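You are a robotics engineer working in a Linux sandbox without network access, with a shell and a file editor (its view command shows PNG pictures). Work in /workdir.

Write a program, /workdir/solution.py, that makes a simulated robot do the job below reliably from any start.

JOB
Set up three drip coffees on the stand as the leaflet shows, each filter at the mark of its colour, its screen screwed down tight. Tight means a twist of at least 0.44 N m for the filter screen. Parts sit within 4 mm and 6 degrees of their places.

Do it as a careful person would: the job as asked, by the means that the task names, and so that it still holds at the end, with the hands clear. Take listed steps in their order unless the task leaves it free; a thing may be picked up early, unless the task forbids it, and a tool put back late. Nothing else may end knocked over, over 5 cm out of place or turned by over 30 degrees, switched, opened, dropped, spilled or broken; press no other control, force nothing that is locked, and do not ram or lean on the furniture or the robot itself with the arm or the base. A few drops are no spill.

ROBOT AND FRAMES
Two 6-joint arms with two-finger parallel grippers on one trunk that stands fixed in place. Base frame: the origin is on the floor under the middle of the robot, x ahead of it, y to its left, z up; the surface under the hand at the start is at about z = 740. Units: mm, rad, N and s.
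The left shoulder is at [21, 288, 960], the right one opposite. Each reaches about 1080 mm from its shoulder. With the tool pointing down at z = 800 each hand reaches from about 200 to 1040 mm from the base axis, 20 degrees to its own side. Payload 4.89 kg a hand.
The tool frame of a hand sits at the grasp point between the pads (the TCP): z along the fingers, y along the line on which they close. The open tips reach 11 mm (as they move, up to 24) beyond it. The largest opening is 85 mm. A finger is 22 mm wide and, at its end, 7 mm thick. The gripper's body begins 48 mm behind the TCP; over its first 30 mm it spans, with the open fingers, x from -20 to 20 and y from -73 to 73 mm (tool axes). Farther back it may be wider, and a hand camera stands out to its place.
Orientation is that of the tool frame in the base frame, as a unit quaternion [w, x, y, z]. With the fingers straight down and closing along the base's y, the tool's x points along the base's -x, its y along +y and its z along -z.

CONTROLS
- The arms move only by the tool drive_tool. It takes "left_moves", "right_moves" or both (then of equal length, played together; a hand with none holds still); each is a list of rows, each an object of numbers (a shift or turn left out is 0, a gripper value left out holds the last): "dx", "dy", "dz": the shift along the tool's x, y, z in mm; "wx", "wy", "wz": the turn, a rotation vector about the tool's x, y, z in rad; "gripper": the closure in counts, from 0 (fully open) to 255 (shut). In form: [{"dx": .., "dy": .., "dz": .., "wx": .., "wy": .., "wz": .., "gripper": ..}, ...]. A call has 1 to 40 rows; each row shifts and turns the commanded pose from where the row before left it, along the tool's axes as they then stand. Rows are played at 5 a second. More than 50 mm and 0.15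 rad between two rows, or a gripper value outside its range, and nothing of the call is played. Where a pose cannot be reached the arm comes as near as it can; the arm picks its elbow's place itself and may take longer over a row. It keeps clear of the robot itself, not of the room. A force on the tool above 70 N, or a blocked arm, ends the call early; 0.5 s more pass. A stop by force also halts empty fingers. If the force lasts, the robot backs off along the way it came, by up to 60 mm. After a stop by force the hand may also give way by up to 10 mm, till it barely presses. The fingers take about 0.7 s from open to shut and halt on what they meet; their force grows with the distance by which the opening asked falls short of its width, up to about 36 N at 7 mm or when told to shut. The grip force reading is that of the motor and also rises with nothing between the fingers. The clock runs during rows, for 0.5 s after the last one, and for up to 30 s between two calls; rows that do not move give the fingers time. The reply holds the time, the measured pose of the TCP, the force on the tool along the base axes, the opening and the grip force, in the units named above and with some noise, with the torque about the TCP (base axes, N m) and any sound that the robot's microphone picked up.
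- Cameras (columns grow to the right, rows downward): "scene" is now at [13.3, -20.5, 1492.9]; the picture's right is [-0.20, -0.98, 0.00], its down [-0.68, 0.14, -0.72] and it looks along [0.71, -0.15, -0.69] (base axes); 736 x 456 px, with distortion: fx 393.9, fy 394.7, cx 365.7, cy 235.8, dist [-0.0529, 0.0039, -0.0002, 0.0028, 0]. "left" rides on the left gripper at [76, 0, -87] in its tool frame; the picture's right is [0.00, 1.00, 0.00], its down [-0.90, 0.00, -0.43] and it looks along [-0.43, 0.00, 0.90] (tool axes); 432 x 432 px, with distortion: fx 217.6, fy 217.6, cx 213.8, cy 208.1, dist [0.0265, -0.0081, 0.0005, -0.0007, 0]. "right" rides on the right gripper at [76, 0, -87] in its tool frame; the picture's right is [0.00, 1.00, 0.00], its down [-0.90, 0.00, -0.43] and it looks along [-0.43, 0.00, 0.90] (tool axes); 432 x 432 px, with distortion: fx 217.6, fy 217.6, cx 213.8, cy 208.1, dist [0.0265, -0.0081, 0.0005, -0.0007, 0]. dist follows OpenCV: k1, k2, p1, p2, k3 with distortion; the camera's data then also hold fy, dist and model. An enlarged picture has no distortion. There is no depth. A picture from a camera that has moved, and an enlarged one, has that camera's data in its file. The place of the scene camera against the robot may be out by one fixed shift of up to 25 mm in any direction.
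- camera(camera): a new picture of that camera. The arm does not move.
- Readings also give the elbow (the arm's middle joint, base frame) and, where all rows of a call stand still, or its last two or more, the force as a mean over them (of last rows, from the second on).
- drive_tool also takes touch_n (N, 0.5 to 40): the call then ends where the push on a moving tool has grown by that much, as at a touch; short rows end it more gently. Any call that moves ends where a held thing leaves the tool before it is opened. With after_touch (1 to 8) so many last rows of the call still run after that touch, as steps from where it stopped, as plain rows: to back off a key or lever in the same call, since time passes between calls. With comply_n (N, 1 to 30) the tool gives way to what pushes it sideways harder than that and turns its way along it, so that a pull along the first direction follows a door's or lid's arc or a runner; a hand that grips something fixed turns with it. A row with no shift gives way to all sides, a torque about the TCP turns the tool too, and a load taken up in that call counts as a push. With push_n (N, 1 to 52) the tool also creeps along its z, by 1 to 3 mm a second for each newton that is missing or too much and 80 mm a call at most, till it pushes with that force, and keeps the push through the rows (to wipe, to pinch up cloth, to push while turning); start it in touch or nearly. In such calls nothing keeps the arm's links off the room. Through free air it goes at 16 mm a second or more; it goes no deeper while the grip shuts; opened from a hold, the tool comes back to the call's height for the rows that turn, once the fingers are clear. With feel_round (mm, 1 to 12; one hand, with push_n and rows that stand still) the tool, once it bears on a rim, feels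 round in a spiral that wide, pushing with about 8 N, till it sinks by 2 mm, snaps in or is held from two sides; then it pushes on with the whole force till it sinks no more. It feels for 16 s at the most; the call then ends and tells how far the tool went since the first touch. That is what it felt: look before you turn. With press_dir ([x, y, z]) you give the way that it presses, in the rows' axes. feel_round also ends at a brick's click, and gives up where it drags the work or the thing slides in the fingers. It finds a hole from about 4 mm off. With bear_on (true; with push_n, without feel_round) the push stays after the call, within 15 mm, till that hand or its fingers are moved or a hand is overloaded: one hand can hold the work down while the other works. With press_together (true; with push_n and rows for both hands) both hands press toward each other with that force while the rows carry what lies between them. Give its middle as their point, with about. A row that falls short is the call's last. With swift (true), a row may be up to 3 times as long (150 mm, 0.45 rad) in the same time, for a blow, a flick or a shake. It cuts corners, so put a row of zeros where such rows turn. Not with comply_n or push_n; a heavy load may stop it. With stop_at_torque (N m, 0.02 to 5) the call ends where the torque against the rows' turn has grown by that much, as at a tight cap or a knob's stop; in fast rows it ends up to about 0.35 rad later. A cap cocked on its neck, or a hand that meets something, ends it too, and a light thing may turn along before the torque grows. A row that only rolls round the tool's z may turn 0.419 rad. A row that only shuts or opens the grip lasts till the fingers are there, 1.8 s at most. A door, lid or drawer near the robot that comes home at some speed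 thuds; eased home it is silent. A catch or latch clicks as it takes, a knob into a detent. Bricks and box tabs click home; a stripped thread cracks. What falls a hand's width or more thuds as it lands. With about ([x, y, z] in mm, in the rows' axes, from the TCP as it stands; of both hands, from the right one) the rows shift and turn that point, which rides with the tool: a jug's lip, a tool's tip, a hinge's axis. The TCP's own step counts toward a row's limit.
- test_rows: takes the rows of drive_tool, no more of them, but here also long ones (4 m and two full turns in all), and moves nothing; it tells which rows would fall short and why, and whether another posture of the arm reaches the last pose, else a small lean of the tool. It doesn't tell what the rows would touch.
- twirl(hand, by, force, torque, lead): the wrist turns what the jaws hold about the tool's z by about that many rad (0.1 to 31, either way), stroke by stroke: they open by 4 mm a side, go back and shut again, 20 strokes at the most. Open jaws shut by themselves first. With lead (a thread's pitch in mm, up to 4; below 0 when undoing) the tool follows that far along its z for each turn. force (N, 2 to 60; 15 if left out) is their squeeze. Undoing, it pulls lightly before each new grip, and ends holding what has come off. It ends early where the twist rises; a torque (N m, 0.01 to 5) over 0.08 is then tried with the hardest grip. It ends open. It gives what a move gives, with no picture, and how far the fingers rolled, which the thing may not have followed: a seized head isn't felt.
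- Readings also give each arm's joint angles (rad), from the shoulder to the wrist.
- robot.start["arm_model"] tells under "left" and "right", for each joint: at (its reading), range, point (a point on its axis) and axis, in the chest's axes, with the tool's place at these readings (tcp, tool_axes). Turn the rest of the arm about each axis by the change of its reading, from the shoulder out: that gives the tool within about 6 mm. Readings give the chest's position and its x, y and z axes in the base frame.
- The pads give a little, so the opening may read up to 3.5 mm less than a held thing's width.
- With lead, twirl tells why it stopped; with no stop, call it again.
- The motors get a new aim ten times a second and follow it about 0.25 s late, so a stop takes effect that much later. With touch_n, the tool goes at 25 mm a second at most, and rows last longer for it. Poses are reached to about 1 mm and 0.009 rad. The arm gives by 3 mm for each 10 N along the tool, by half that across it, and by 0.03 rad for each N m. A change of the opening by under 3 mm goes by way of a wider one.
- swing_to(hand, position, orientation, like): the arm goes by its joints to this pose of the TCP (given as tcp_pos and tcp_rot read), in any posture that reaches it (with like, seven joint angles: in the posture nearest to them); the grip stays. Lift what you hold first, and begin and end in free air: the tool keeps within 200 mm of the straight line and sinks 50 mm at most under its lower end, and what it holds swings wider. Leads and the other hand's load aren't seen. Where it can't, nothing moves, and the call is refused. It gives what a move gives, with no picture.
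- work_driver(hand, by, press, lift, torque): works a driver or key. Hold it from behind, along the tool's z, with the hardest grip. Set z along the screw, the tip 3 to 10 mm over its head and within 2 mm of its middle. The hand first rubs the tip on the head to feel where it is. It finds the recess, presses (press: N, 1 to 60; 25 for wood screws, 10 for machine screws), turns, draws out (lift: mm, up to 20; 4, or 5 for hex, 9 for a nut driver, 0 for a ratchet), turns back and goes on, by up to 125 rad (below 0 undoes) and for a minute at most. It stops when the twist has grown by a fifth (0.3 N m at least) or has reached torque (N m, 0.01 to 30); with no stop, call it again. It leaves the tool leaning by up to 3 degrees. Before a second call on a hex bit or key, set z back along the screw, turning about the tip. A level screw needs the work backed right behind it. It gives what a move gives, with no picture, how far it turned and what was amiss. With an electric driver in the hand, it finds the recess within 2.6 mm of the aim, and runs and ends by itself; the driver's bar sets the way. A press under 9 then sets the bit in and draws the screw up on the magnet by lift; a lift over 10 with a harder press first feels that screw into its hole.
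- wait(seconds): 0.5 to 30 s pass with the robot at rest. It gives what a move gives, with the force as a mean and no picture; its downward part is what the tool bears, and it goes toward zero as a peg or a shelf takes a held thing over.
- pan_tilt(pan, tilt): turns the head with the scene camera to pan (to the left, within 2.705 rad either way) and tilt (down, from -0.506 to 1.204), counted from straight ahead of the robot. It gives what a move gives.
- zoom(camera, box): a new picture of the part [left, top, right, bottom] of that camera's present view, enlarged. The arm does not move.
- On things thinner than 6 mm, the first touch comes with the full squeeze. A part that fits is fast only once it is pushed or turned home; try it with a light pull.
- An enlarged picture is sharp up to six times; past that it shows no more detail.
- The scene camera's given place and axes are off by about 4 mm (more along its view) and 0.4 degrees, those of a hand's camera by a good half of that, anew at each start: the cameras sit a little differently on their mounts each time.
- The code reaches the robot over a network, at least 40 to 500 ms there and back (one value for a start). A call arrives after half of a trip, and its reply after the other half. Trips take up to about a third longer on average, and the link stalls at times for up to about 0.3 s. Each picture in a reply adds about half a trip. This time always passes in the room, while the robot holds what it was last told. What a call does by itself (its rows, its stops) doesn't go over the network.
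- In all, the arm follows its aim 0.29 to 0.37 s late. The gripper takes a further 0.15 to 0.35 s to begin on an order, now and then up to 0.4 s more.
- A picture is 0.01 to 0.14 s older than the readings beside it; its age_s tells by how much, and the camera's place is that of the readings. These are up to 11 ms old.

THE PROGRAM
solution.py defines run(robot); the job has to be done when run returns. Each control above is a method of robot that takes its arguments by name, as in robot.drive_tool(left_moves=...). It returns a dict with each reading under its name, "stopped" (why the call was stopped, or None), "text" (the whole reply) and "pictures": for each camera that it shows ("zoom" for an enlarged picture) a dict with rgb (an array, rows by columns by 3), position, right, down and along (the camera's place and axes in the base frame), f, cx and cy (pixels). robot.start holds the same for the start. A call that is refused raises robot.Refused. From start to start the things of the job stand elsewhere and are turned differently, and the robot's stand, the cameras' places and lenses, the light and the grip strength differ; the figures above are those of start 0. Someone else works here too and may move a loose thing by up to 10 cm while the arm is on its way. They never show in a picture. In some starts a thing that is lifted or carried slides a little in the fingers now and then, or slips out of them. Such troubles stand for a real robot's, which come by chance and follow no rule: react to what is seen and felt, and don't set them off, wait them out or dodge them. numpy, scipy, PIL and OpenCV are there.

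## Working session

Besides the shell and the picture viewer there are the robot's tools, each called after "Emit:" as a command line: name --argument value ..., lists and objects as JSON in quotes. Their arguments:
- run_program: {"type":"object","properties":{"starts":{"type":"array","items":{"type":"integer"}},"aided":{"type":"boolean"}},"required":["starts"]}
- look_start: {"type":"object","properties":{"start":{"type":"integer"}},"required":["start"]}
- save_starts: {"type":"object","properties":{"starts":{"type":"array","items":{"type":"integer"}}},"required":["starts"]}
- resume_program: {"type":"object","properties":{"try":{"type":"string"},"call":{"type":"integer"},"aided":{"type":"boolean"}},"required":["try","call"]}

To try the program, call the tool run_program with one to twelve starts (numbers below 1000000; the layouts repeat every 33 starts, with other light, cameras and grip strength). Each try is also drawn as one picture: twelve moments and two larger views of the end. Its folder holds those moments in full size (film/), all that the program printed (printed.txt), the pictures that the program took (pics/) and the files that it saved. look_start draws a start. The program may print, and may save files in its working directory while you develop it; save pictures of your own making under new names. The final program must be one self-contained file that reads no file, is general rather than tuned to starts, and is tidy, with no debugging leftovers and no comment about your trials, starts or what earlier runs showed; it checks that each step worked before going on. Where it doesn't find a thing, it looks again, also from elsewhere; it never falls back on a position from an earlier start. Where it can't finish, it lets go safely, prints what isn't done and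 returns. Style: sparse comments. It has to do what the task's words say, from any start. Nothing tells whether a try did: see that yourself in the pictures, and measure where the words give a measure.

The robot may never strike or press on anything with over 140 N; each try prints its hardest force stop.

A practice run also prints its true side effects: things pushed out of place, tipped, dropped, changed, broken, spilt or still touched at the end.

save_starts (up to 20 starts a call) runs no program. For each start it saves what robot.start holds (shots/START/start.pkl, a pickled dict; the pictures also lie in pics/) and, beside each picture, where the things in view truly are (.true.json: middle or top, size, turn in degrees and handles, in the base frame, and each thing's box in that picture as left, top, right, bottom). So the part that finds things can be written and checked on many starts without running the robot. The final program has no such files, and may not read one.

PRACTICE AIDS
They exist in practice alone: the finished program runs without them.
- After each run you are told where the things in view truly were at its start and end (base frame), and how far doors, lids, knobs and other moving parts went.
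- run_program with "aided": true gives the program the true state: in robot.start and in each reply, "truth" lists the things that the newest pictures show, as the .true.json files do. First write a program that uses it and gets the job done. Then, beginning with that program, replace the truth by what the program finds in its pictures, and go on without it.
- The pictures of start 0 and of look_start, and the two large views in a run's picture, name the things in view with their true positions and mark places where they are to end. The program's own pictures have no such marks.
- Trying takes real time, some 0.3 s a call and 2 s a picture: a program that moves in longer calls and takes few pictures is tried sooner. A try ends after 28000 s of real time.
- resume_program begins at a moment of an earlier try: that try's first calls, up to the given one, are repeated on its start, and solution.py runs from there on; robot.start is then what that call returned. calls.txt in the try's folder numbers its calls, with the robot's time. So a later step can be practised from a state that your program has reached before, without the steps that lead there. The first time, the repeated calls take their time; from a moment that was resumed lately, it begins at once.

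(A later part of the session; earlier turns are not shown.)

```bash
cd /workdir; cat src/c_vision.py
```

```text
# ---------------------------------------------------------------- vision

class Picture:
    """An enlarged picture, ready for matching: edges by direction, and how much each pixel shows each paint."""
    BINS, FINE = 12, 5

    def __init__(self, shot, mount=np.zeros(6)):
        self.given = np.array(shot['position']), np.stack([shot['right'], shot['down'], shot['along']], 1)
        self.f, self.centre = float(shot['f']), np.array([shot['cx'], shot['cy']])
        self.size = np.array(shot['rgb'].shape[1::-1])
        self.remount(mount)
        rgb = cv2.GaussianBlur(np.asarray(shot['rgb'], np.float32), (0, 0), 0.9)
        self.find_edges(rgb)
        self.find_paints(rgb)

    def remount(self, mount):
        eye, axes = self.given
        self.eye, self.axes = eye + axes @ mount[:3], axes @ turn(mount[3:])

    def find_edges(self, rgb):
        gx, gy = (cv2.Sobel(rgb, cv2.CV_32F, *order) / 8 for order in ((1, 0), (0, 1)))
        channel = np.argmax(gx ** 2 + gy ** 2, -1)[..., None]
        gx, gy = (np.take_along_axis(g, channel, -1)[..., 0] for g in (gx, gy))
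        strength = np.hypot(gx, gy)
        floor = max(1.5, 2.2 * np.percentile(strength, 30))
        edges = cv2.Canny(np.int16(50 * gx), np.int16(50 * gy), 50 * floor, 90 * floor, L2gradient=True)
        v, u = np.nonzero(edges)
        heading = np.arctan2(gy[v, u], gx[v, u])
        self.gaps = np.empty((self.BINS,) + edges.shape, np.uint8)
        for k, gap in enumerate(self.gaps):
            along = np.cos(2 * heading - 2 * np.pi * k / self.BINS) > 0.8
            blank = np.ones(edges.shape, np.uint8)
            blank[v[along], u[along]] = 0
            gap[:] = np.minimum(self.FINE * cv2.distanceTransform(blank, cv2.DIST_L2, 5), 255)
        self.gaps[:, [0, -1]] = self.gaps[:, :, [0, -1]] = 255
        self.edges = np.stack([u, v], 1).astype(float)
        self.tree = cKDTree(self.signature(self.edges, heading))

    @staticmethod
    def signature(pixels, heading):
        return np.c_[pixels, 5 * np.cos(2 * heading), 5 * np.sin(2 * heading)]

    def find_paints(self, rgb):
        r, g, b = np.moveaxis(rgb + 4, -1, 0)
        top = np.maximum(np.maximum(r, g), b)
        vivid = 1 - np.minimum(np.minimum(r, g), b) / top
        maps = {'red': ramp(1 - np.maximum(g, b) / r, 0.4, 0.6),
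                'gold': ramp(1 - b / g, 0.42, 0.58) * ramp(g / r, 0.52, 0.62) * ramp(g / r, 1.05, 0.95),
                'blue': ramp(1 - r / b, 0.3, 0.5) * ramp(g / b, 0.95, 0.8),
                'dark': ramp(top, 150, 100) * ramp(vivid, 0.65, 0.45),
                'milk': ramp(np.minimum(r, g), 120, 175) * ramp(vivid, 0.36, 0.26) * ramp(b / g, 1.04, 0.97),
                'steel': ramp(vivid, 0.45, 0.2),
                'wood': ramp(g / r, 0.86, 0.76) * ramp(g / r, 0.42, 0.52) * ramp(b / g, 1.1, 1.0),
                'bamboo': ramp(vivid, 0.25, 0.35) * ramp(g / r, 0.66, 0.73) * ramp(g / r, 0.97, 0.9),
                'paper': ramp(top, 140, 190) * ramp(vivid, 0.28, 0.18)}
        maps['tint'] = np.max([maps[c] for c in COLOURS], 0)
        self.paints = np.stack([np.uint8(255 * maps[p]) for p in PAINTS])
        self.paints[:, [0, -1]] = self.paints[:, :, [0, -1]] = 0

    def project(self, points):
        local = (points - self.eye) @ self.axes
        return self.centre + self.f * local[..., :2] / np.maximum(local[..., 2:], 1)

    def scale(self, points):
        """Pixels to a millimetre."""
        return self.f / np.maximum((points - self.eye) @ self.axes[:, 2], 1)

    def shows(self, points, border=0):
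        pixels = self.project(points)
        return ((pixels > border) & (pixels < self.size - 1 - border)).all(-1)

    def read(self, maps, layer, x, y):
        """Looks maps up at the slopes x, y from the camera's axis."""
        u, v = (np.clip(self.f * slope + (c + 0.5), 0, n - 1).astype(np.int32)
                for slope, c, n in zip((x, y), self.centre.tolist(), self.size.tolist()))
        return maps.ravel()[(layer * maps.shape[1] + v) * maps.shape[2] + u]

    def batches(self, shape, poses):
        """For like poses: their numbers, middles and axes as the camera sees them, and the model's outline."""
        for group, frames, outline in shape.views(self.eye, poses):
            middles = np.float32((poses[group, :3] - self.eye) @ self.axes).T[..., None]
            frames = np.float32(self.axes.T @ frames).transpose(1, 0, 2)
            for i in range(0, len(group), 400):
                yield group[i:i + 400], middles[:, i:i + 400], frames[:, i:i + 400], outline

    def paint_match(self, shape, poses, colour='tint'):
        match = np.zeros(len(poses))
        for batch, middle, frames, (_, _, spots, paints) in self.batches(shape, poses):
            layer = np.where(paints == PAINTS.index('tint'), PAINTS.index(colour), paints)
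            x, y, z = middle + frames @ np.float32(spots.T)
            match[batch] = self.read(self.paints, layer, x / z, y / z).sum(1) / (255 * max(1, len(spots)))
        return match

    def edge_match(self, shape, poses, slack):
        match = np.zeros(len(poses))
        for batch, middle, frames, (points, tangents, _, _) in self.batches(shape, poses):
            (x, y, z), (dx, dy, dz) = middle + frames @ np.float32(points.T), frames @ np.float32(tangents.T)
            x, y = x / z, y / z
            layer = np.rint(np.arctan2(dx - x * dz, y * dz - dy) * (self.BINS / np.pi)).astype(np.int32)
            gap = self.read(self.gaps, layer % self.BINS, x, y) / (self.FINE * (1.2 + slack * self.f / middle[2]))
            match[batch] = np.maximum(0, 1 - gap * gap).mean(1)
        return match

    def pull(self, points, tangents, slack):
        """The picture's edges nearest to a model's: their places, normals and weights."""
        pixels = self.project(points)
        along = self.project(points + 0.1 * tangents) - pixels
        heading = np.arctan2(along[:, 0], -along[:, 1])
        gap, nearest = self.tree.query(self.signature(pixels, heading))
        weight = 1 / (1 + (gap / (1.2 + slack * self.scale(points))) ** 2) ** 2
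        return self.edges[nearest], np.stack([np.cos(heading), np.sin(heading)], 1), weight

    def fit(self, shape, pose, prior, spread, slacks=(2.5, 1.5, 1.0, 0.6, 0.4, 0.3, 0.3)):
        """Slides a model onto the edges. spread is how far each figure of the pose may be from the prior."""
        pose = pose.copy()
        for slack in slacks:
            _, (frame,), (points, tangents, _, _) = next(shape.views(self.eye, pose[None]))
            arms = points @ frame.T
            targets, normals, weight = self.pull(pose[:3] + arms, tangents @ frame.T, slack)
            pixels = self.project(pose[:3] + arms)
            slope = np.stack([dot(self.project(pose[:3] + arms + 0.01 * e) - pixels, normals) / 0.01
                              for e in np.eye(3)], 1)
            pose += robust_step(np.c_[slope, np.cross(arms, slope)], dot(targets - pixels, normals), weight,
                                prior - pose, spread)
        return pose

    def best_fit(self, shape, poses, prior, spread, colour='tint', tries=5, slack=3.0):
        """Fits from the most likely of the poses, then from around the best; gives its score and pose."""
        rng = np.random.default_rng(0)
        jitter = np.minimum(spread, (1.5, 1.5, 1.5, 0.06, 0.06, 0.01))
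        fits = []
        for stage in range(2):
            order = np.argsort(-self.edge_match(shape, poses, slack))[:tries]
            fits += [self.fit(shape, poses[i], prior, spread, np.geomspace(0.8 * slack, 0.3, 6)) for i in order]
            scores = self.edge_match(shape, np.array(fits), 0.5)
            best = fits[np.argmax(scores)]
            poses, slack = best + jitter * rng.normal(size=(300, 6)), 1.2
        return scores.max() * np.sqrt(self.paint_match(shape, best[None], colour)[0]), best


def robust_step(slope, miss, weight, to_prior, spread):
    weighted = slope.T * weight / 4
    return np.linalg.solve(weighted @ slope + np.diag(spread ** -2), weighted @ miss + to_prior / spread ** 2)


def tilts(most):
    """Tilts about a sixth of a radian apart."""
    return np.concatenate([np.zeros((1, 3))] + [ring(0.17 * k, 0, 6 * k) for k in range(1, most + 1)])


def combine(places, turns):
    return np.c_[np.repeat(places, len(turns), 0), np.tile(turns, (len(places), 1))]


def peaks(poses, scores, apart, count):
    """Groups of good poses, best first, that lie apart from each other."""
    order = np.argsort(-scores)[:4000]
    for _ in range(count):
        if not len(order):
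            return
        near = norm(poses[order, :2] - poses[order[0], :2]) < apart
        yield poses[order[near][:40]]
        order = order[~near]


RESTING = np.array([50, 50, 3, 0.25, 0.25, 1e-3])
FLAT = np.array([50, 50, 1e-2, 1e-5, 1e-5, 1.0])


def find_parts(picture, shape, colour, area):
    """(score, pose) of likely parts of one kind that stand on the given points of the table."""
    places = np.c_[area, np.full(len(area), TABLE + 5 + shape.height / 2)]
    places = places[picture.shows(places, 0.7 * shape.radius * picture.scale(places)[:, None])]
    upright = combine(places, tilts(0))
    paint = picture.paint_match(shape, upright, colour)
    upright, paint = upright[paint > 0.35], paint[paint > 0.35]
    rough = np.sqrt(paint) * picture.edge_match(shape, upright, 4.0)
    poses = combine(upright[np.argsort(-rough)[:500], :3], tilts(2))
    scores = picture.edge_match(shape, poses, 2.5) * np.sqrt(picture.paint_match(shape, poses, colour))
    return [picture.best_fit(shape, group, group[0] * (1, 1, 1, 0, 0, 0), RESTING, colour, tries=2)
            for group in peaks(poses[scores > 0.4], scores[scores > 0.4], 25, 3 if shape in TINTED else 6)]


def find_rigid(picture, shape, xs, ys, z, degrees, slack, spread=FLAT):
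    """(score, pose) of the likeliest places of a stand, board, leaflet or table; best first."""
    poses = combine(grid(xs, ys, [z]), grid([0], [0], np.radians(degrees)))
    paint = picture.paint_match(shape, poses)
    poses, paint = poses[np.argsort(-paint)[:15000]], np.sort(paint)[::-1][:15000]
    found = [picture.best_fit(shape, group, group[0], spread, tries=3, slack=slack)
             for group in peaks(poses, paint * picture.edge_match(shape, poses, slack), 4 * slack, 5)]
    return sorted(found, key=lambda entry: -entry[0])


def calibrate(pictures, stand):
    """How a hand's camera sits on its mount, and the stand's pose, from views of the stand."""
    points, tangents = STAND.outline[:2]
    matches = []
    for picture in pictures:
        near = np.arange(-45, 46, 5)
        score, pose = find_rigid(picture, STAND, stand[0] + near, stand[1] + near, stand[2],
                                 np.degrees(stand[5]) + np.arange(-4, 5, 2), 5.0, np.array([50, 50, 4, 0, 0, 1]) + 1e-5)[0]
        if score > 0.35:
            stand = np.r_[pose[:2], stand[2:5], pose[5]]
            matches.append((picture, picture.pull(pose[:3] + points @ spin(pose[5]).T, tangents @ spin(pose[5]).T, 0.6)))
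    if len(matches) < 2:
        raise Trouble('the hand camera does not see the stand')

    def misses(x):
        out = [x[:6] / (3, 3, 4, 0.005, 0.005, 0.005)]
        for picture, (targets, normals, weight) in matches:
            picture.remount(x[:6])
            pixels = picture.project((x[6], x[7], stand[2]) + points @ spin(x[8]).T)
            out.append(np.sqrt(weight) * dot(targets - pixels, normals))
        return np.concatenate(out)

    x = least_squares(misses, np.r_[np.zeros(6), stand[[0, 1, 5]]], loss='soft_l1', x_scale='jac').x
    return x[:6], np.r_[x[6:8], stand[2:5], x[8]]
```

```bash
cd /workdir; cat src/d_arm.py src/e_plan.py
```

```text
# ---------------------------------------------------------------- the arm and the room

SIDES = {'left': -1.0, 'right': 1.0}
ARM_BASE = np.array([60.0, -420.0, 960.0])
WRIST = 242.0
ROLL_LIMIT = np.radians(170)
CAMERA = np.array([76.0, 0.0, -87.0])
CAMERA_AXES = np.array([[0, -0.903, -0.43], [1, 0, 0], [0, -0.43, 0.903]])
PARKED = {'left': np.array([330.0, 430.0, 1000.0]), 'right': np.array([300.0, -520.0, 1000.0])}
ROOMY = 25.0


def tool(heading, lean=0.0):
    """Fingers down with the camera toward the heading; lean tips the fingers that way and the camera up."""
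    return spin(heading) @ turn(np.multiply.outer(lean, (0, -1.0, 0))) @ np.diag([1.0, -1.0, -1.0])


def tip_length(opening):
    return np.sqrt(57.5 ** 2 - (opening / 2 - 5.5) ** 2) - 33


@lru_cache(maxsize=None)
def hand_balls(opening):
    """The hand as balls (x, y, z, radius) in the tool frame."""
    y, tip = opening / 2, tip_length(opening)
    upper, lower = np.array([55 + opening / 12, -63.5 - 0.28 * opening]), np.array([y + 25.7, tip - 51])
    finger = [(8, y + 3.5, tip - back, 3.5) for back in (3, 14, 25, 35)] + [
        (4, y + 10, tip - 11, 4), (4, y + 10, tip - 22, 4), (6, y + 15, tip - 38, 8),
        (12, y + 7.7, tip - 44.5, 7.5), (13, y / 2 + 10.5, tip / 2 - 61, 6.5),
        (9, *lower, 7), (9, *(lower + upper) / 2, 8), (9, *upper, 8)]
    body = [(0, 14, -84, 24), (0, -14, -84, 24), (0, 0, -108, 40), (0, 0, -145, 42), (0, 0, -190, 45),
            (82, 0, -100, 27), (55, 0, -118, 14)] + [(-38, side, z, 15) for side in (-8, 8) for z in (-78, -100)]
    return np.array([(i * x, j * y, z, r) for x, y, z, r in finger for i in (-1, 1) for j in (-1, 1)] + body)


def posture(side, position, rotation):
    """For tool poses: the reach to spare, the wrist's roll, and the arm as balls."""
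    mirror = np.array([1, SIDES[side], 1])
    x, y, z = (rotation[..., i] * mirror for i in range(3))
    wrist = position * mirror - WRIST * z - ARM_BASE
    heading = np.arctan2(wrist[..., 1], wrist[..., 0]) - np.arcsin(134 / np.maximum(norm(wrist[..., :2]), 135))
    across = np.stack([-np.sin(heading), np.cos(heading), 0 * heading], -1)
    link = unit(np.cross(z, across))
    end = wrist - 100 * link - 134 * across
    span = norm(end)[..., None]
    along = (425 ** 2 - 392 ** 2 + span ** 2) / (2 * span)
    elbow = along * unit(end) + np.sqrt(np.maximum(425 ** 2 - along ** 2, 0)) * np.cross(unit(end), across)
    centres = np.stack([wrist, wrist - 20 * z, wrist - 50 * link] + [end + d * across for d in (-10, 45, 100, 150)]
                       + [end + t * (elbow - end) + 7 * across for t in (0.15, 0.3, 0.45, 0.6, 0.8, 1)], -2)
    balls = np.concatenate([(centres + ARM_BASE) * mirror, np.full(centres.shape[:-1] + (1,), 47.0)], -1)
    spare = np.where(np.abs(dot(z, across)) < 0.945, 817 - span[..., 0], -1)
    return spare, np.arctan2(dot(link, y), -dot(link, x)), balls


def place_balls(balls, position, rotation):
    centres = position[..., None, :] + balls[:, :3] @ np.swapaxes(rotation, -1, -2)
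    return np.concatenate([centres, np.broadcast_to(balls[:, 3:], centres.shape[:-1] + (1,))], -1)


def load_balls(shape, middle, axis):
    rings = [ring(r, z - shape.height / 2, 12) for r, low, high in shape.blocks for z in (low, high)]
    points = middle + np.concatenate(rings) @ swing(UP, axis).T
    return np.c_[points, np.zeros(len(points))]


class Part:
    def __init__(self, shape, colour, pose):
        self.shape, self.colour, self.pose, self.well = shape, colour, pose, None

    def __str__(self):
        return f'{self.colour} {self.shape.name}' if self.shape in TINTED else self.shape.name


class Room:
    """What is known of the table and all on it."""

    def __init__(self):
        self.stand = self.leaflet = self.table = None
        self.boards, self.parts, self.marks = [], [], []
        self.other_arm = np.zeros((0, 4))

    def loose(self):
        return [part for part in self.parts if part.well is None]

    def stack(self, well):
        return sorted((part for part in self.parts if part.well == well), key=lambda part: part.pose[2])

    def wells(self, stand=None):
        stand = self.stand if stand is None else stand
        return stand[..., None, :3] + WELLS @ np.swapaxes(spin(stand[..., 5]), -1, -2)

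    def solids(self, skip, flat_things):
        """(middle, axes, half sizes, is round, allowance). Low flat things are known well and allow more."""
        def box(pose, middle, size, allowance=0, pitch=0.0):
            axes = spin(pose[5])
            return pose[:3] + axes @ middle, axes @ turn((0, pitch, 0)), np.array(size) / 2, False, allowance

        yield box(self.table, (550, 1150, 400), (800, 1000, 2400))
        yield box(self.table, (650, 600, 620), (320, 320, 760))
        yield box(self.leaflet, (110, 0, 112), (80, 426, 305), pitch=np.radians(30))
        if flat_things:
            yield box(self.table, (0, 0, -100), (3000, 3000, 200), 12)
            yield box(self.stand, (0, 0, 0), (270, 110, 24), 6)
        for board in self.boards:
            yield box(board, (0, 0, 0), (260, 330, 8), 7 * flat_things)
            for y in (-162, 162):
                yield box(board, (0, y, 3), (260, 8, 14), 3 * flat_things)
        for part in self.parts:
            if part not in skip:
                axes = swing(UP, axis_of(part.pose))
                for r, low, high in part.shape.blocks:
                    yield (part.pose[:3] + axes[:, 2] * (low + high - part.shape.height) / 2, axes,
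                           np.array([r, r, (high - low) / 2]), True, 0)

    def clearance(self, balls, skip=(), flat_things=True):
        """The least gap between each set of balls and the things of the room, up to ROOMY."""
        x, y, z, radius = flat = np.ascontiguousarray(balls.reshape(-1, 4).T, np.float32)
        gap = np.full(len(x), ROOMY, np.float32)
        for middle, axes, half, is_round, allowance in self.solids(skip, flat_things):
            (cx, cy, cz), (ex, ey, ez) = middle.tolist(), (np.abs(axes) @ half + ROOMY).tolist()
            near = np.flatnonzero((np.abs(y - cy) < ey + radius) & (np.abs(z - cz) < ez + radius)
                                  & (np.abs(x - cx) < ex + radius))
            if len(near):
                local = np.abs((flat[:3, near].T - middle) @ axes)
                if is_round:
                    local[:, 0], local[:, 1] = norm(local[:, :2]), 0
                over = local - half
                distance = norm(np.maximum(over, 0)) + np.minimum(over.max(1), 0)
                gap[near] = np.minimum(gap[near], distance - radius[near] + allowance)
        for bx, by, bz, size in self.other_arm.tolist():
            gap = np.minimum(gap, np.sqrt((x - bx) ** 2 + (y - by) ** 2 + (z - bz) ** 2) - radius - size)
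        return gap.reshape(balls.shape[:-1]).min(-1)

    def judge(self, side, position, rotation, balls, skip=()):
        """For tool poses: the reach to spare, the wrist's roll and the clearance of hand and arm."""
        spare, roll, arm = posture(side, position, rotation)
        spare = np.where(np.abs(roll) < ROLL_LIMIT, spare, -1)
        gap, able = np.full(spare.shape, -ROOMY), spare > 0
        if able.any():
            hand = place_balls(balls, position[able], rotation[able])
            gap[able] = self.clearance(np.concatenate([hand, arm[able]], -2), skip)
        return spare, roll, gap

    def route(self, side, start, goal, balls, skip=()):
        """Tool poses from start to goal that rise clear of everything on the way, or None."""
        (p0, r0), (p1, r1) = start, goal
        x, y, z, w = Rotation.from_matrix(r1 @ r0.T).as_quat(canonical=True)
        twist = 2 * np.arctan2(z, w)
        rest = turn_vector(spin(-twist) @ r1 @ r0.T)
        floor = 12 + max([TABLE + 30] + [part.pose[2] + part.shape.height / 2 + 6
                                         for part in self.loose() if part not in skip])
        low = max(p[2] - (place_balls(balls, p, r) @ (0, 0, 1, -1)).min() for p, r in (start, goal))
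        lowest = floor + low if norm(p1[:2] - p0[:2]) > 90 else 0
        base = ARM_BASE * (1, SIDES[side], 1)
        best = None
        for pull, rise in sorted(grid([0, 50, 130, 260], [0, 25, 60, 110, 180]).tolist(), key=sum):
            corners = [np.r_[(p + pull * unit((base - p) * (1, 1, 0)))[:2], max(p[2], lowest, min(p0[2], p1[2])) + rise]
                       for p in (p0, p1)]
            for angle in (twist, twist - np.copysign(2 * np.pi, twist)):
                steps = int(max(norm(corners[1] - corners[0]) / 40, (abs(angle) + norm(rest)) / 0.14)) + 1
                up, down = (int(np.ceil(norm(a - b) / 30)) for a, b in zip(corners, (p0, p1)))
                positions = np.concatenate([np.linspace(p0, corners[0], up, endpoint=False),
                                            np.linspace(*corners, steps, endpoint=False),
                                            np.linspace(corners[1], p1, down + 1)])
                t = np.clip((np.arange(len(positions)) - up) / steps, 0, 1)
                rotations = spin(t * angle) @ turn(np.outer(t, rest)) @ r0
                spare, roll, _ = posture(side, positions, rotations)
                if (spare[1:].min() < 2 or np.abs(np.diff(roll)).max() > 1
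                        or np.abs(roll[1:]).max() > max(ROLL_LIMIT, abs(roll[0]))):
                    continue
                fine = [np.concatenate([a, (a[1:] + a[:-1]) / 2]) for a in (positions, rotations)]
                gap = self.clearance(arm_balls(side, *fine, balls), skip)
                wanted = np.minimum(gap[0] + 0.3 * norm(fine[0] - p0), gap[len(t) - 1] + 0.3 * norm(fine[0] - p1))
                short = (np.minimum(wanted - 2, 16) - gap).max()
                if short <= 0:
                    return positions, rotations
                if gap.min() >= min(6, gap[0], gap[len(t) - 1]) and (best is None or short < best[0]):
                    best = short, (positions, rotations)


def arm_balls(side, position, rotation, balls):
    return np.concatenate([place_balls(balls, position, rotation), posture(side, position, rotation)[2]], -2)


class Hand:
    def __init__(self, robot, side, readings):
        self.robot, self.side, self.readings = robot, side, readings
        self.lens, self.mount = robot.start['pictures'][side], np.zeros(6)
        self.span, self.part, self.held = 85.0, None, None

    def read(self, name):
        return self.readings[f'{self.side}_{name}']

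    @property
    def position(self):
        return np.array(self.read('tcp_pos'), float)

    @property
    def rotation(self):
        return Rotation.from_quat(np.roll(self.read('tcp_rot'), -1)).as_matrix()

    def balls(self):
        own = hand_balls(self.span)
        return np.concatenate([own, load_balls(self.part.shape, *self.held)]) if self.part else own

    def drive(self, rows, **options):
        """Plays rows; gives the reason if they were stopped."""
        for first in range(0, len(rows), 40):
            self.readings.update(self.robot.drive_tool(**{self.side + '_moves': rows[first:first + 40]}, **options))
            if self.readings['stopped']:
                break
        return self.readings['stopped']

    def follow(self, positions, rotations, **options):
        shifts = apply(rotations[:-1].transpose(0, 2, 1), np.diff(positions, axis=0))
        turns = turn_vector(rotations[:-1].transpose(0, 2, 1) @ rotations[1:])
        rows = [dict(zip(('dx', 'dy', 'dz', 'wx', 'wy', 'wz'), row)) for row in np.c_[shifts, turns].tolist()]
        return self.drive(rows + [{'dz': 0.0}] * (not options), **options)

    def move(self, position, rotation=None, step=25.0, **options):
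        start = self.rotation
        change = np.zeros(3) if rotation is None else turn_vector(rotation @ start.T)
        count = int(max(norm(position - self.position) / step, norm(change) / 0.12)) + 2
        return self.follow(np.linspace(self.position, position, count),
                           turn(np.linspace(0 * change, change, count)) @ start, **options)

    def glide(self, position, rotation=None, step=25.0):
        if self.move(position, rotation, step):
            raise Trouble(f'the {self.side} hand was stopped')

    def feel(self, position, force=4.0):
        """Goes slowly toward a position; tells whether it touched something."""
        return bool(self.move(position, step=3.5, touch_n=force))

    def aim(self, point, target):
        """Brings a point of the tool frame right over a target; the last bit goes by the wrist, which is finer."""
        for _ in range(5):
            position, rotation = self.position, self.rotation
            miss = (target - position - rotation @ point) * (1, 1, 0)
            if norm(miss) < 0.35:
                return
            if norm(miss) > 1.4:
                self.glide(position + miss)
                continue
            lever = rotation @ (point + (0, 0, WRIST))
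            tilted = turn(np.cross(lever, miss - UP * (miss @ lever) / lever[2]) / (lever @ lever)) @ rotation
            self.glide(position + WRIST * (tilted - rotation)[:, 2], tilted)

    def ease(self):
        """Draws back until the fingertips press no more."""
        for _ in range(6):
            push = -(self.read('ft_force') @ self.rotation[:, 2])
            if push < 2.5:
                return
            self.drive([{'dz': -0.15 * push}] * 2 + [{'dz': 0.0}])

    def open(self, span):
        if span != self.span:
            self.drive([{'gripper': int(np.clip(3 * (85.3 - span), 0, 255)) if span < 85 else 0}])
        self.span, self.part = span, None

    def close(self, width):
        """Shuts the fingers; tells whether they hold something that wide."""
        self.drive([{'gripper': 255}])
        self.span = width
        return self.holds()

    def holds(self):
        return -4.5 < self.read('opening') - self.span < 2.5

    def picture(self, point, radius):
        """An enlarged picture of all within a radius of the point."""
        x, y, z = ((point - self.position) @ self.rotation - CAMERA) @ CAMERA_AXES
        z, size = max(z, 50), np.array(self.lens['rgb'].shape[1::-1])
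        half = np.clip(self.lens['f'] * radius * norm(np.array([x, y, z])) / z ** 2, 36, size.min() / 2)
        centre = np.clip((self.lens['cx'], self.lens['cy']) + self.lens['f'] * np.array([x, y]) / z, half, size - half)
        box = [int(v) for v in np.r_[centre - half, centre + half]]
        reply = self.robot.zoom(camera=self.side, box=box)
        return Picture(reply['pictures']['zoom'], self.mount)


# ---------------------------------------------------------------- planning

# Width where it is held, opening to take it, height of the fingertips over its foot.
GRIPS = {GLASS: (56, 74, 42), SAUCER: (80, 85, 6), CUP: (56, 74, 25), SCREEN: (16, 36, 30.5), LID: (18, 38, 24)}
# Height of each part's foot in the stack; the screen's is where it meets the thread.
SEATS = {GLASS: TABLE + 12, SAUCER: TABLE + 77, CUP: TABLE + 87, SCREEN: TABLE + 110, LID: TABLE + 131}
THREAD = 5.0
LEANS = np.radians([0, 10, 20, 30, 38, 45, 52, 58])
HEADINGS = np.radians(np.arange(0, 360, 15))
BACK = 65.0
NEVER = 1e3


def grip_offset(shape, lean):
    """The middle of a held part in the tool frame."""
    width, _, height = GRIPS[shape]
    x = -9 * min(1, lean / 0.8)
    rise = shape.height / 2 - height - (x + 11) * np.sin(lean)
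    return np.array([x, 0, tip_length(width)]) + rise * tool(0, lean)[2]


def grip_pose(shape, pose, heading, lean):
    rotation = swing(UP, axis_of(pose)) @ tool(heading, lean)
    return pose[:3] - rotation @ grip_offset(shape, lean), rotation


@lru_cache(maxsize=None)
def lookout(shape, lean):
    """From where a part is set down to where the camera sees its seat past it, for heading 0."""
    rotation, middle = tool(0, lean), grip_offset(shape, lean)

    def bearing(points):
        return np.arctan2(CAMERA[0] - points[:, 0], points[:, 2] - CAMERA[2])

    hidden = bearing(load_balls(shape, middle, rotation[2])).min()
    for back in range(0, 200, 5):
        shift = np.array([-back, 0, shape.height + 22])
        seat = middle + (ring(31, (27 if shape is SCREEN else 8) - shape.height / 2, 12) - shift) @ rotation
        if bearing(seat).max() < hidden:
            break
    return shift


def strain(spare, roll, gap):
    cost = 40 / (np.maximum(gap, 0) + 1) + 30 / (np.maximum(spare, 0) + 2) + 2 * ramp(np.abs(roll), 2.5, 3)
    return np.where((gap < 2.5) | (spare < 3), NEVER, cost)


def grip_costs(room, side, shape, pose, skip, placing):
    """Cost and wrist roll, by lean and heading, of taking a part at a pose or of setting it down there."""
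    stops = []
    for lean in LEANS:
        position, rotation = grip_pose(shape, pose, HEADINGS, lean)
        above = spin(HEADINGS) @ lookout(shape, lean) if placing else 30 * UP
        stops.append([position, position - BACK / 2 * rotation[..., 2], position - BACK * rotation[..., 2],
                      position + (42 if placing else 15) * UP, position + above])
    rotations = swing(UP, axis_of(pose)) @ np.array([tool(HEADINGS, lean) for lean in LEANS])
    stops = np.swapaxes(stops, 0, 1)
    width, opening, _ = GRIPS[shape]
    spare, roll, gap = room.judge(side, stops, np.broadcast_to(rotations, stops.shape + (3,)),
                                  hand_balls(min(opening, width + 10) if placing else opening), skip)
    spare[1:] += 15 * (spare[1:] > 3)
    return strain(spare.min(0), roll[0], gap.min(0)), roll[0]


def transfers(take, give):
    """(cost, lean, heading to take, heading to give) of the best ways from one pose to another."""
    (take_cost, take_roll), (give_cost, give_roll) = take, give
    rolled, lean = np.abs(take_roll[:, :, None] - give_roll[:, None]), LEANS[:, None, None]
    cost = (take_cost[:, :, None] + give_cost[:, None] + 5 * lean + rolled * (0.2 + lean)
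            + NEVER * ((lean > 0.3) & (rolled > 2.6)))
    best = zip(*np.unravel_index(np.argsort(cost, axis=None)[:6], cost.shape))
    return [(cost[i, j, k], LEANS[i], HEADINGS[j], HEADINGS[k]) for i, j, k in best if cost[i, j, k] < NEVER]


def free_spots(room, part, near):
    """Poses of a part on flat, free places of the table and boards, the handiest first."""
    places = room.table[:3] + grid(np.arange(70, 380, 25), np.arange(-500, 501, 25), [0])
    radius, flat = part.shape.radius, np.ones(len(places), bool)
    for board in room.boards:
        outside = (np.abs((places - board[:3]) @ spin(board[5]))[:, :2] - (130, 165)).max(1)
        flat &= np.abs(outside + 4) > radius + 14
        places[outside < 0, 2] = TABLE + 8
    gap = np.min([norm(places[:, :2] - other.pose[:2]) - other.shape.radius for other in room.parts]
                 + [(np.abs((places - room.stand[:3]) @ spin(room.stand[5]))[:, :2] - (135, 55)).max(1),
                    -((places - room.leaflet[:3]) @ spin(room.leaflet[5]))[:, 0]], 0) - radius
    cost = norm(places[:, :2] - near) - 4 * np.minimum(gap, 60)
    poses = combine(places + UP * part.shape.height / 2, tilts(0))
    return [group[0] for group in peaks(poses[flat & (gap > 22)], -cost[flat & (gap > 22)], 70, 8)]


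HOLD_HEIGHT = SEATS[CUP] + 33
KNOB_HEIGHT = SEATS[SCREEN] + 28.5 + tip_length(16)
DISC_HEIGHT = SEATS[SCREEN] - THREAD + 2 + tip_length(16)


def longest_run(flags):
    edges = np.flatnonzero(np.diff(np.r_[0, flags, 0])).reshape(-1, 2)
    return edges[np.argmax(np.diff(edges))] if len(edges) else (0, 0)


def screwing_plan(room, well, skip=()):
    """(cost, turning side, holding side, holder's pose, headings of a stroke, heading to tighten from) or None."""
    cup = room.stack(well)[2]
    skip, plans = [*skip, *room.stack(well)[2:]], []
    for turner, holder in (('left', 'right'), ('right', 'left')):
        toward = ARM_BASE * (1, SIDES[turner], 1) - cup.pose[:3]
        headings = np.arctan2(toward[1], toward[0]) + np.radians(np.arange(180, -181, -10))
        places = np.array([[np.r_[cup.pose[:2], z]] * len(headings)
                           for z in (DISC_HEIGHT, KNOB_HEIGHT - THREAD, KNOB_HEIGHT + 20)])
        turned = np.array([tool(headings)] * 3)
        reach = room.judge(turner, places, turned, hand_balls(24), skip)[0].min(0).max()
        if reach < 3:
            continue
        rotations = np.concatenate([tool(HEADINGS, np.radians(lean)) for lean in (-70, -75, -65)])
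        stops = np.r_[cup.pose[:2], HOLD_HEIGHT] - np.multiply.outer((5, 35, 70), rotations[..., 2])
        spare, roll, gap = room.judge(holder, stops, np.array([rotations] * 3), hand_balls(72), skip)
        costs = strain(spare.min(0), roll[0], gap.min(0))
        for i in np.argsort(costs)[:8]:
            if costs[i] >= NEVER:
                break
            balls = arm_balls(holder, stops[0, i], rotations[i], hand_balls(56))
            room.other_arm = balls[balls[:, 3] > 5]
            spare, _, gap = room.judge(turner, places, turned, hand_balls(20), skip)
            room.other_arm = balls[:0]
            first, last = longest_run((spare.min(0) > 0) & (gap[1:].min(0) > 8))
            windows = [(min(gap[0, k:k + 8].min(), 15), k) for k in range(first, last - 7)]
            if windows and max(windows)[0] > 2:
                deep_gap, k = max(windows)
                cost = costs[i] + 40 / (deep_gap + 1) + 60 / (reach + 2) + 40 / (last - first)
                plans.append((cost, turner, holder, (stops[0, i], rotations[i]), headings[[first, last - 1]],
                              headings[k]))
    return min(plans, key=lambda plan: plan[0], default=None)


def wells_in_reach(room, stands, spare):
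    """Whether, for these poses of the stand, an upright hand gets above every screen."""
    places = room.wells(stands) * (1, 1, 0) + UP * (KNOB_HEIGHT + 20)
    upright = np.broadcast_to(tool(0), places.shape + (3,))
    return np.max([posture(side, places, upright)[0] for side in SIDES], 0).min(-1) > spare


def stand_move(room, skip=()):
    """The nearest pose of the stand with all wells in reach, to which the way is free; or None."""
    moves = grid(np.arange(-150, 21, 6), np.arange(-90, 91, 6), [0], [0], [0], np.radians(np.arange(-60, 61, 4)))
    moves = moves[wells_in_reach(room, room.stand + moves, 12)]
    moves = moves[np.argsort(norm(moves[:, :2]) + 150 * np.abs(moves[:, 5]))]
    rim = np.concatenate([join(line_edges(rectangle(0, 0, 270, 110, z), 12))[0] for z in (-6, 12)])
    balls = np.c_[rim, np.zeros(len(rim))]
    room.other_arm = balls[:0]
    least = min(8, room.clearance(place_balls(balls, room.stand[:3], spin(room.stand[5])), skip, False) - 1)
    for batch in np.array_split(moves, len(moves) // 100 + 1):
        way = room.stand + np.multiply.outer((0.25, 0.5, 0.75, 1), batch)
        swept = place_balls(balls, way[..., :3], spin(way[..., 5]))
        free = (room.clearance(swept, skip, False).min(0) > least) & (swept[-1, ..., 0].min(-1) > room.table[0] + 15)
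        if free.any():
            return room.stand + batch[np.argmax(free)]
    return None
```

```bash
cd /workdir; sed -n 1,330p src/f_job.py
```

```text
# ---------------------------------------------------------------- the job

STEPS = (GLASS, SAUCER, CUP, SCREEN, LID)
LOOSE = np.array([15, 15, 6, 0.3, 0.3, 1e-3])
STANDING = np.array([6, 6, 0.7, 0.01, 0.01, 1e-3])
SURE = 0.42
TIGHT = 0.53


class Job:
    def __init__(self, robot):
        self.robot, self.room = robot, Room()
        readings = dict(robot.start)
        self.hands = {side: Hand(robot, side, readings) for side in SIDES}
        self.scene_shift = np.zeros(3)
        self.tight = set()

    # ---- getting about

    def other(self, hand):
        return next(other for other in self.hands.values() if other is not hand)

    def travel(self, hand, position, rotation, skip=(), alone=True):
        other = self.other(hand)
        if alone:
            self.park(other)
        balls = arm_balls(other.side, other.position, other.rotation, other.balls())
        self.room.other_arm = balls[balls[:, 3] > 5]
        path = self.room.route(hand.side, (hand.position, hand.rotation), (position, rotation), hand.balls(), skip)
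        self.room.other_arm = balls[:0]
        if path is None:
            raise Trouble(f'no free way for the {hand.side} hand')
        if hand.follow(*path):
            raise Trouble(f'the {hand.side} hand was stopped on its way')
        if norm(hand.position - position) > 4 or norm(turn_vector(rotation @ hand.rotation.T)) > 0.02:
            hand.glide(position, rotation)
        if norm(hand.position - position) > 8:
            raise Trouble(f'the {hand.side} hand did not get there')

    def park(self, hand):
        if norm(hand.position - PARKED[hand.side]) < 15:
            return
        if self.room.table is None:
            hand.glide(PARKED[hand.side], tool(np.pi), 40)
        else:
            self.travel(hand, PARKED[hand.side], tool(np.pi), alone=False)

    def viewpoints(self, hand, point, distance):
        """Poses from which a hand's camera looks at a point, with their costs and wrist rolls."""
        rotations = np.concatenate([tool(HEADINGS, lean) for lean in LEANS[:6]])
        positions = point - rotations @ (CAMERA + distance * CAMERA_AXES[:, 2])
        spare, roll, gap = self.room.judge(hand.side, positions, rotations, hand.balls())
        return positions, rotations, strain(spare, roll, gap - 15) + 6 * np.repeat(LEANS[:6], len(HEADINGS)), roll

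    # ---- seeing

    def overview(self):
        """The whole table from the head, then its thirds enlarged."""
        for hand in self.hands.values():
            self.park(hand)
        self.robot.pan_tilt(pan=0.0, tilt=0.72)
        lens, pictures = self.robot.start['pictures']['scene'], []
        size = np.array(lens['rgb'].shape[1::-1])
        for u, v, width in ((0.07, -0.04, 0.73), (-0.26, 0, 0.35), (0.08, 0, 0.35), (0.42, 0, 0.35)):
            centre, half = (lens['cx'], lens['cy']) + lens['f'] * np.array([u, v]), lens['f'] * width * size / size[0]
            box = [int(x) for x in np.r_[np.maximum(centre - half, 0), np.minimum(centre + half, size)]]
            pictures.append(Picture(self.robot.zoom(camera='scene', box=box)['pictures']['zoom']))
        return pictures

    def survey(self):
        """Finds the stand, the furniture and the loose parts with the head camera."""
        room, pictures = self.room, self.overview()
        wide, thirds = pictures[0], pictures[1:]

        def correct():
            for picture in pictures:
                picture.remount(np.r_[self.scene_shift @ picture.given[1], 0, 0, 0])

        correct()
        xs, ys, height = np.arange(560, 1100, 8), np.arange(-700, 500, 8), TABLE + 12
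        for picture in thirds[1], thirds[0], thirds[2]:
            score, stand = find_rigid(picture, STAND, xs, ys[picture.shows(grid([830], ys, [height]), 30)], height,
                                      np.arange(0, 360, 5), 6.0, FLAT + (0, 0, 15 * (room.stand is None), 0, 0, 0))[0]
            if score > SURE:
                break
        if room.stand is None:
            if score < SURE:
                raise Trouble('the stand is not to be seen')
            self.scene_shift[2] = height - stand[2]
            correct()
            room.stand = np.r_[stand[:2], height, stand[3:]]
            self.read_marks(picture)
        elif score > SURE and norm(room.wells(stand) - room.wells()).max() > 10:
            self.stand_moved(stand)
        room.table = find_rigid(wide, TABLE_TOP, np.arange(500, 760, 6), np.arange(-350, 150, 6), TABLE,
                                np.arange(-6, 7, 1.5), 6.0)[0][1]
        room.leaflet = find_rigid(wide, LEAFLET, np.arange(850, 1250, 10), np.arange(-500, 300, 10), TABLE,
                                  np.arange(-42, 43, 3), 8.0)[0][1]
        found = [find_rigid(wide, BOARD, xs, room.table[1] + side * np.arange(80, 480, 8), TABLE + 4,
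                            np.arange(-45, 46, 3), 7.0)[0] for side in (1, -1)]
        room.boards = [pose for score, pose in found if score > 0.3]
        self.note_parts(thirds, room.table[:2] + (340, 0), 800)

    def read_marks(self, picture):
        stand = self.room.stand
        u, v = np.int32(picture.project(stand[:3] + np.array(MARKS) @ spin(stand[5]).T) + 0.5).T
        shares = picture.paints[:len(COLOURS), v, u].mean(1).T
        self.room.marks = [COLOURS[i] for i in linear_sum_assignment(-shares)[1]]

    def stand_moved(self, stand):
        room = self.room
        for part in room.parts:
            if part.well is not None:
                part.pose[:3] = stand[:3] + spin(stand[5] - room.stand[5]) @ (part.pose[:3] - room.stand[:3])
        room.stand = stand

    def missing(self):
        """(shape, colour) of each part that is still needed and has no known place."""
        wanted = [(shape, colour if shape in TINTED else 'tint') for shape in STEPS for colour in COLOURS]
        for part in self.room.parts + [hand.part for hand in self.hands.values() if hand.part]:
            wanted.remove((part.shape, part.colour))
        return wanted

    def note_parts(self, pictures, centre, radius):
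        """Looks for loose parts round a point of the table, and brings their places up to date."""
        room = self.room
        area = room.table[:2] + grid(np.arange(15, 640, 4), np.arange(-585, 586, 4))
        card = (area - room.leaflet[:2]) @ spin(room.leaflet[5])[:2, :2]
        stand = np.abs((area - room.stand[:2]) @ spin(room.stand[5])[:2, :2])
        area = area[(norm(area - centre) < radius) & ~((card[:, 0] > -15) & (np.abs(card[:, 1]) < 225))
                    & (stand > (140, 60)).any(1)]
        near = [part for part in room.loose() if norm(part.pose[:2] - centre) < radius + 110]
        kinds = list(dict.fromkeys([(part.shape, part.colour) for part in near] + self.missing()))
        sights = [(score, kind, pose) for picture in pictures for kind in kinds
                  for score, pose in find_parts(picture, *kind, area) if score > SURE]
        taken = []
        for _, kind, pose in sorted(sights, key=lambda sight: -sight[0]):
            room_for = self.missing().count(kind) + sum((part.shape, part.colour) == kind for part in near)
            if (sum(other == kind for other, _ in taken) < room_for
                    and all(norm(pose[:2] - place[:2]) > 0.7 * (kind[0].radius + other[0].radius) for other, place in taken)):
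                taken.append((kind, pose))
        for kind in kinds:
            known = [part for part in near if (part.shape, part.colour) == kind]
            poses = [pose for other, pose in taken if other == kind]
            cost = np.array([[min(norm(pose[:2] - part.pose[:2]), 300) for part in known]
                             + [130] * self.missing().count(kind) for pose in poses])
            for i, j in zip(*linear_sum_assignment(cost)) if poses else ():
                if j >= len(known):
                    room.parts.append(Part(*kind, poses[i]))
                elif cost[i, j] < 130:
                    known[j].pose = poses[i]

    def search(self):
        """Looks over the table with the hand cameras for parts that the head does not see."""
        for x, y in grid([150, 400], [-400, -130, 130, 400]):
            if not self.missing():
                return
            hand, point = self.hands['left' if y > 0 else 'right'], self.room.table[:3] + (x, y, 20)
            positions, rotations, costs, _ = self.viewpoints(hand, point, 340)
            if costs.min() < NEVER:
                self.travel(hand, positions[np.argmin(costs)], rotations[np.argmin(costs)])
                self.note_parts([hand.picture(point, 230)], point[:2], 230)

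    def calibrate(self):
        """Each hand looks at the stand from several sides; that also shows how far off the head camera is."""
        room, stands = self.room, []
        for hand in self.hands.values():
            pictures = []
            for wish, distance in ((0, 330), (1.3, 230), (2.6, 330), (-1.5, 260)):
                positions, rotations, costs, roll = self.viewpoints(hand, room.stand[:3], distance)
                best = np.argmin(costs + 8 * np.abs(roll - wish))
                if costs[best] < NEVER:
                    self.travel(hand, positions[best], rotations[best])
                    pictures.append(hand.picture(room.stand[:3], 165))
            hand.mount, stand = calibrate(pictures, room.stand)
            stands.append(stand)
        shift = np.mean(stands, 0)[:3] - room.stand[:3]
        self.scene_shift += shift
        room.stand = np.mean(stands, 0)
        for pose in [room.table, room.leaflet] + room.boards + [part.pose for part in room.parts]:
            pose[:3] += shift

    def measure(self, hand, part, pose, spread=LOOSE, reach=9):
        """(score, pose) of a part that is near the given pose, from a close picture."""
        shape = part.shape
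        picture = hand.picture(pose[:3], np.hypot(shape.radius, shape.height / 2) + reach + 3)
        near = np.arange(-reach, reach + 1, 3)
        poses = combine(pose[:3] + grid(near, near, near[np.abs(near) < spread[2]]),
                        pose[3:] + tilts(2 if spread[3] > 0.1 else 0))
        return picture.best_fit(shape, poses, pose, spread, part.colour, tries=8)

    def sight_stand(self, hand):
        room = self.room
        picture = hand.picture(room.stand[:3], 165)
        near = np.arange(-12, 13, 3)
        score, pose = find_rigid(picture, STAND, room.stand[0] + near, room.stand[1] + near, room.stand[2],
                                 np.degrees(room.stand[5]) + np.arange(-4, 5, 2), 3.0)[0]
        if score < 0.3:
            raise Trouble('the stand is not where it was')
        self.stand_moved(pose)

    # ---- taking and setting down

    def pick(self, hand, part, heading, lean):
        """Takes a part and lifts it. Gives False if a closer look calls for another plan."""
        room, shape = self.room, part.shape
        width, opening, tips = GRIPS[shape]
        position, rotation = grip_pose(shape, part.pose, heading, lean)
        hand.open(opening)
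        self.travel(hand, position - BACK * rotation[:, 2], rotation)
        expected = part.pose.copy()
        if part.pose[2] < TABLE + 50:
            self.note_parts([hand.picture(part.pose[:3], 170)], part.pose[:2], 150)
        if norm(part.pose[:2] - expected[:2]) > 25:
            return False
        score, pose = self.measure(hand, part, part.pose)
        if score < 0.35:
            room.parts.remove(part)
            raise Trouble(f'the {part} is not where it was')
        part.pose = pose
        position, rotation = grip_pose(shape, pose, heading, lean)
        stops = position - np.outer((0, BACK / 2, BACK), rotation[:, 2])
        spare, _, gap = room.judge(hand.side, stops, np.array([rotation] * 3), hand_balls(opening), [part])
        if spare.min() < 2 or gap.min() < 2:
            return False
        above = position - min(BACK, (shape.height - tips + 6) / np.cos(lean)) * rotation[:, 2]
        hand.glide(above, rotation)
        if shape is SAUCER:
            hand.aim(np.zeros(3), above)
        if hand.feel(hand.position + (position - above), 5) or not hand.close(width):
            hand.open(opening)
            hand.glide(hand.position - BACK * rotation[:, 2])
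            raise Trouble(f'the fingers missed the {part}')
        room.parts.remove(part)
        middle = (pose[:3] - hand.position) @ hand.rotation
        hand.part, hand.held = part, (middle * (1, 0, 1), unit(axis_of(pose) @ hand.rotation * (1, 0, 1)))
        hand.glide(hand.position + 30 * UP, step=12)
        if not hand.holds():
            raise Trouble(f'the {part} slipped out')
        return True

    def inspect(self, hand):
        """Sees how the part sits in the fingers."""
        middle, axis = hand.held
        position, rotation = hand.position, hand.rotation
        score, pose = self.measure(hand, hand.part, pose_of(position + rotation @ middle, rotation @ axis),
                                   np.array([8, 8, 10, 0.3, 0.3, 1e-3]))
        if not hand.holds():
            raise Trouble(f'the {hand.part} slipped out')
        if score > 0.25:
            hand.held = (pose[:3] - position) @ rotation, axis_of(pose) @ rotation

    def seat(self, shape, well):
        """The pose that a part is to have on its stack."""
        stack = self.room.stack(well)
        under = self.room.wells()[well] if not stack else stack[min(len(stack), 3) - 1].pose
        return pose_of(np.r_[under[:2], SEATS[shape] + shape.height / 2])

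    def sight_seat(self, hand, well):
        """Looks past the held part at what it is to stand on."""
        stack = self.room.stack(well)[:3]
        if not stack:
            return self.sight_stand(hand)
        score, pose = self.measure(hand, stack[-1], stack[-1].pose * (1, 1, 1, 0, 0, 0), STANDING)
        if score < 0.3:
            raise Trouble(f'the {stack[-1]} is not on its place any more')
        stack[-1].pose[:2] = pose[:2]

    def place(self, hand, heading, lean, goal, well=None):
        """Sets the held part down at a pose: on a well's stack, or on a free spot."""
        room, part = self.room, hand.part
        shape, half = part.shape, part.shape.height / 2
        position, rotation = grip_pose(shape, goal, heading, lean)
        self.travel(hand, position + spin(heading) @ lookout(shape, lean), rotation)
        if well is None:
            self.note_parts([hand.picture(goal[:3], 150)], goal[:2], 130)
            if any(norm(other.pose[:2] - goal[:2]) < other.shape.radius + shape.radius + 10 for other in room.parts):
                raise Trouble('the free spot is taken')
            rim = goal[2] - half + 3
        else:
            self.sight_seat(hand, well)
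            goal = self.seat(shape, well)
            rim = max([TABLE + 24] + [under.pose[2] + under.shape.height / 2 for under in room.stack(well)])
        target = goal[:3] - half * UP
        self.travel(hand, grip_pose(shape, goal, heading, lean)[0] + (rim - target[2] + 15) * UP, rotation)
        for nudge in np.r_[np.zeros((2, 3)), ring(1.0, 0, 4)]:
            self.inspect(hand)
            middle, axis = hand.held
            foot, rotation = middle - half * axis, swing(hand.rotation @ axis, UP) @ hand.rotation
            position = np.r_[(target + nudge)[:2], rim + 4] - rotation @ foot
            hand.glide(position, rotation, 12)
            hand.aim(foot, target + nudge)
            touched = hand.feel(hand.position - (rim + 9 - target[2]) * UP)
            if not hand.holds():
                raise Trouble(f'the {part} slipped out')
            if touched and (hand.position + hand.rotation @ foot - target)[2] < (2 if well is not None else 9):
                break
            hand.glide(position + 11 * UP, step=12)
        else:
            raise Trouble(f'the {part} does not go home')
        part.pose = pose_of(hand.position + hand.rotation @ middle)
        room.parts.append(part)
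        hand.open(min(85, hand.span + 10))
        hand.glide(hand.position - BACK * hand.rotation[:, 2], step=18)
        self.check(hand, part, goal, well)

    def check(self, hand, part, goal, well):
        score, pose = self.measure(hand, part, part.pose)
        if score < 0.25:
            self.room.parts.remove(part)
            raise Trouble(f'the {part} is not where it was set down')
        part.pose = pose
        if well is not None:
            ray = pose[:3] - hand.position - hand.rotation @ CAMERA
            seated = pose[:3] + ray * (goal[2] - pose[2]) / ray[2]
            if norm(seated - goal[:3]) > 3 or pose[2] > goal[2] + 3 or angle_between(axis_of(pose), UP) > 5:
                raise Trouble(f'the {part} does not sit right')
            part.pose, part.well = pose_of(seated), well

    def carry(self, part, plans, goal, well=None):
        """Follows the first of the (cost, side, lean, heading, heading) plans that has a free way."""
        for _, side, lean, take, give in plans:
            (p0, r0), (p1, r1) = grip_pose(part.shape, part.pose, take, lean), grip_pose(part.shape, goal, give, lean)
            balls = np.r_[hand_balls(GRIPS[part.shape][0]),
                          load_balls(part.shape, grip_offset(part.shape, lean), tool(0, lean)[2])]
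            if self.room.route(side, (p0 + 30 * UP, r0), (p1 + spin(give) @ lookout(part.shape, lean), r1), balls, [part]):
                if self.pick(self.hands[side], part, take, lean):
                    self.place(self.hands[side], give, lean, goal, well)
                return
```

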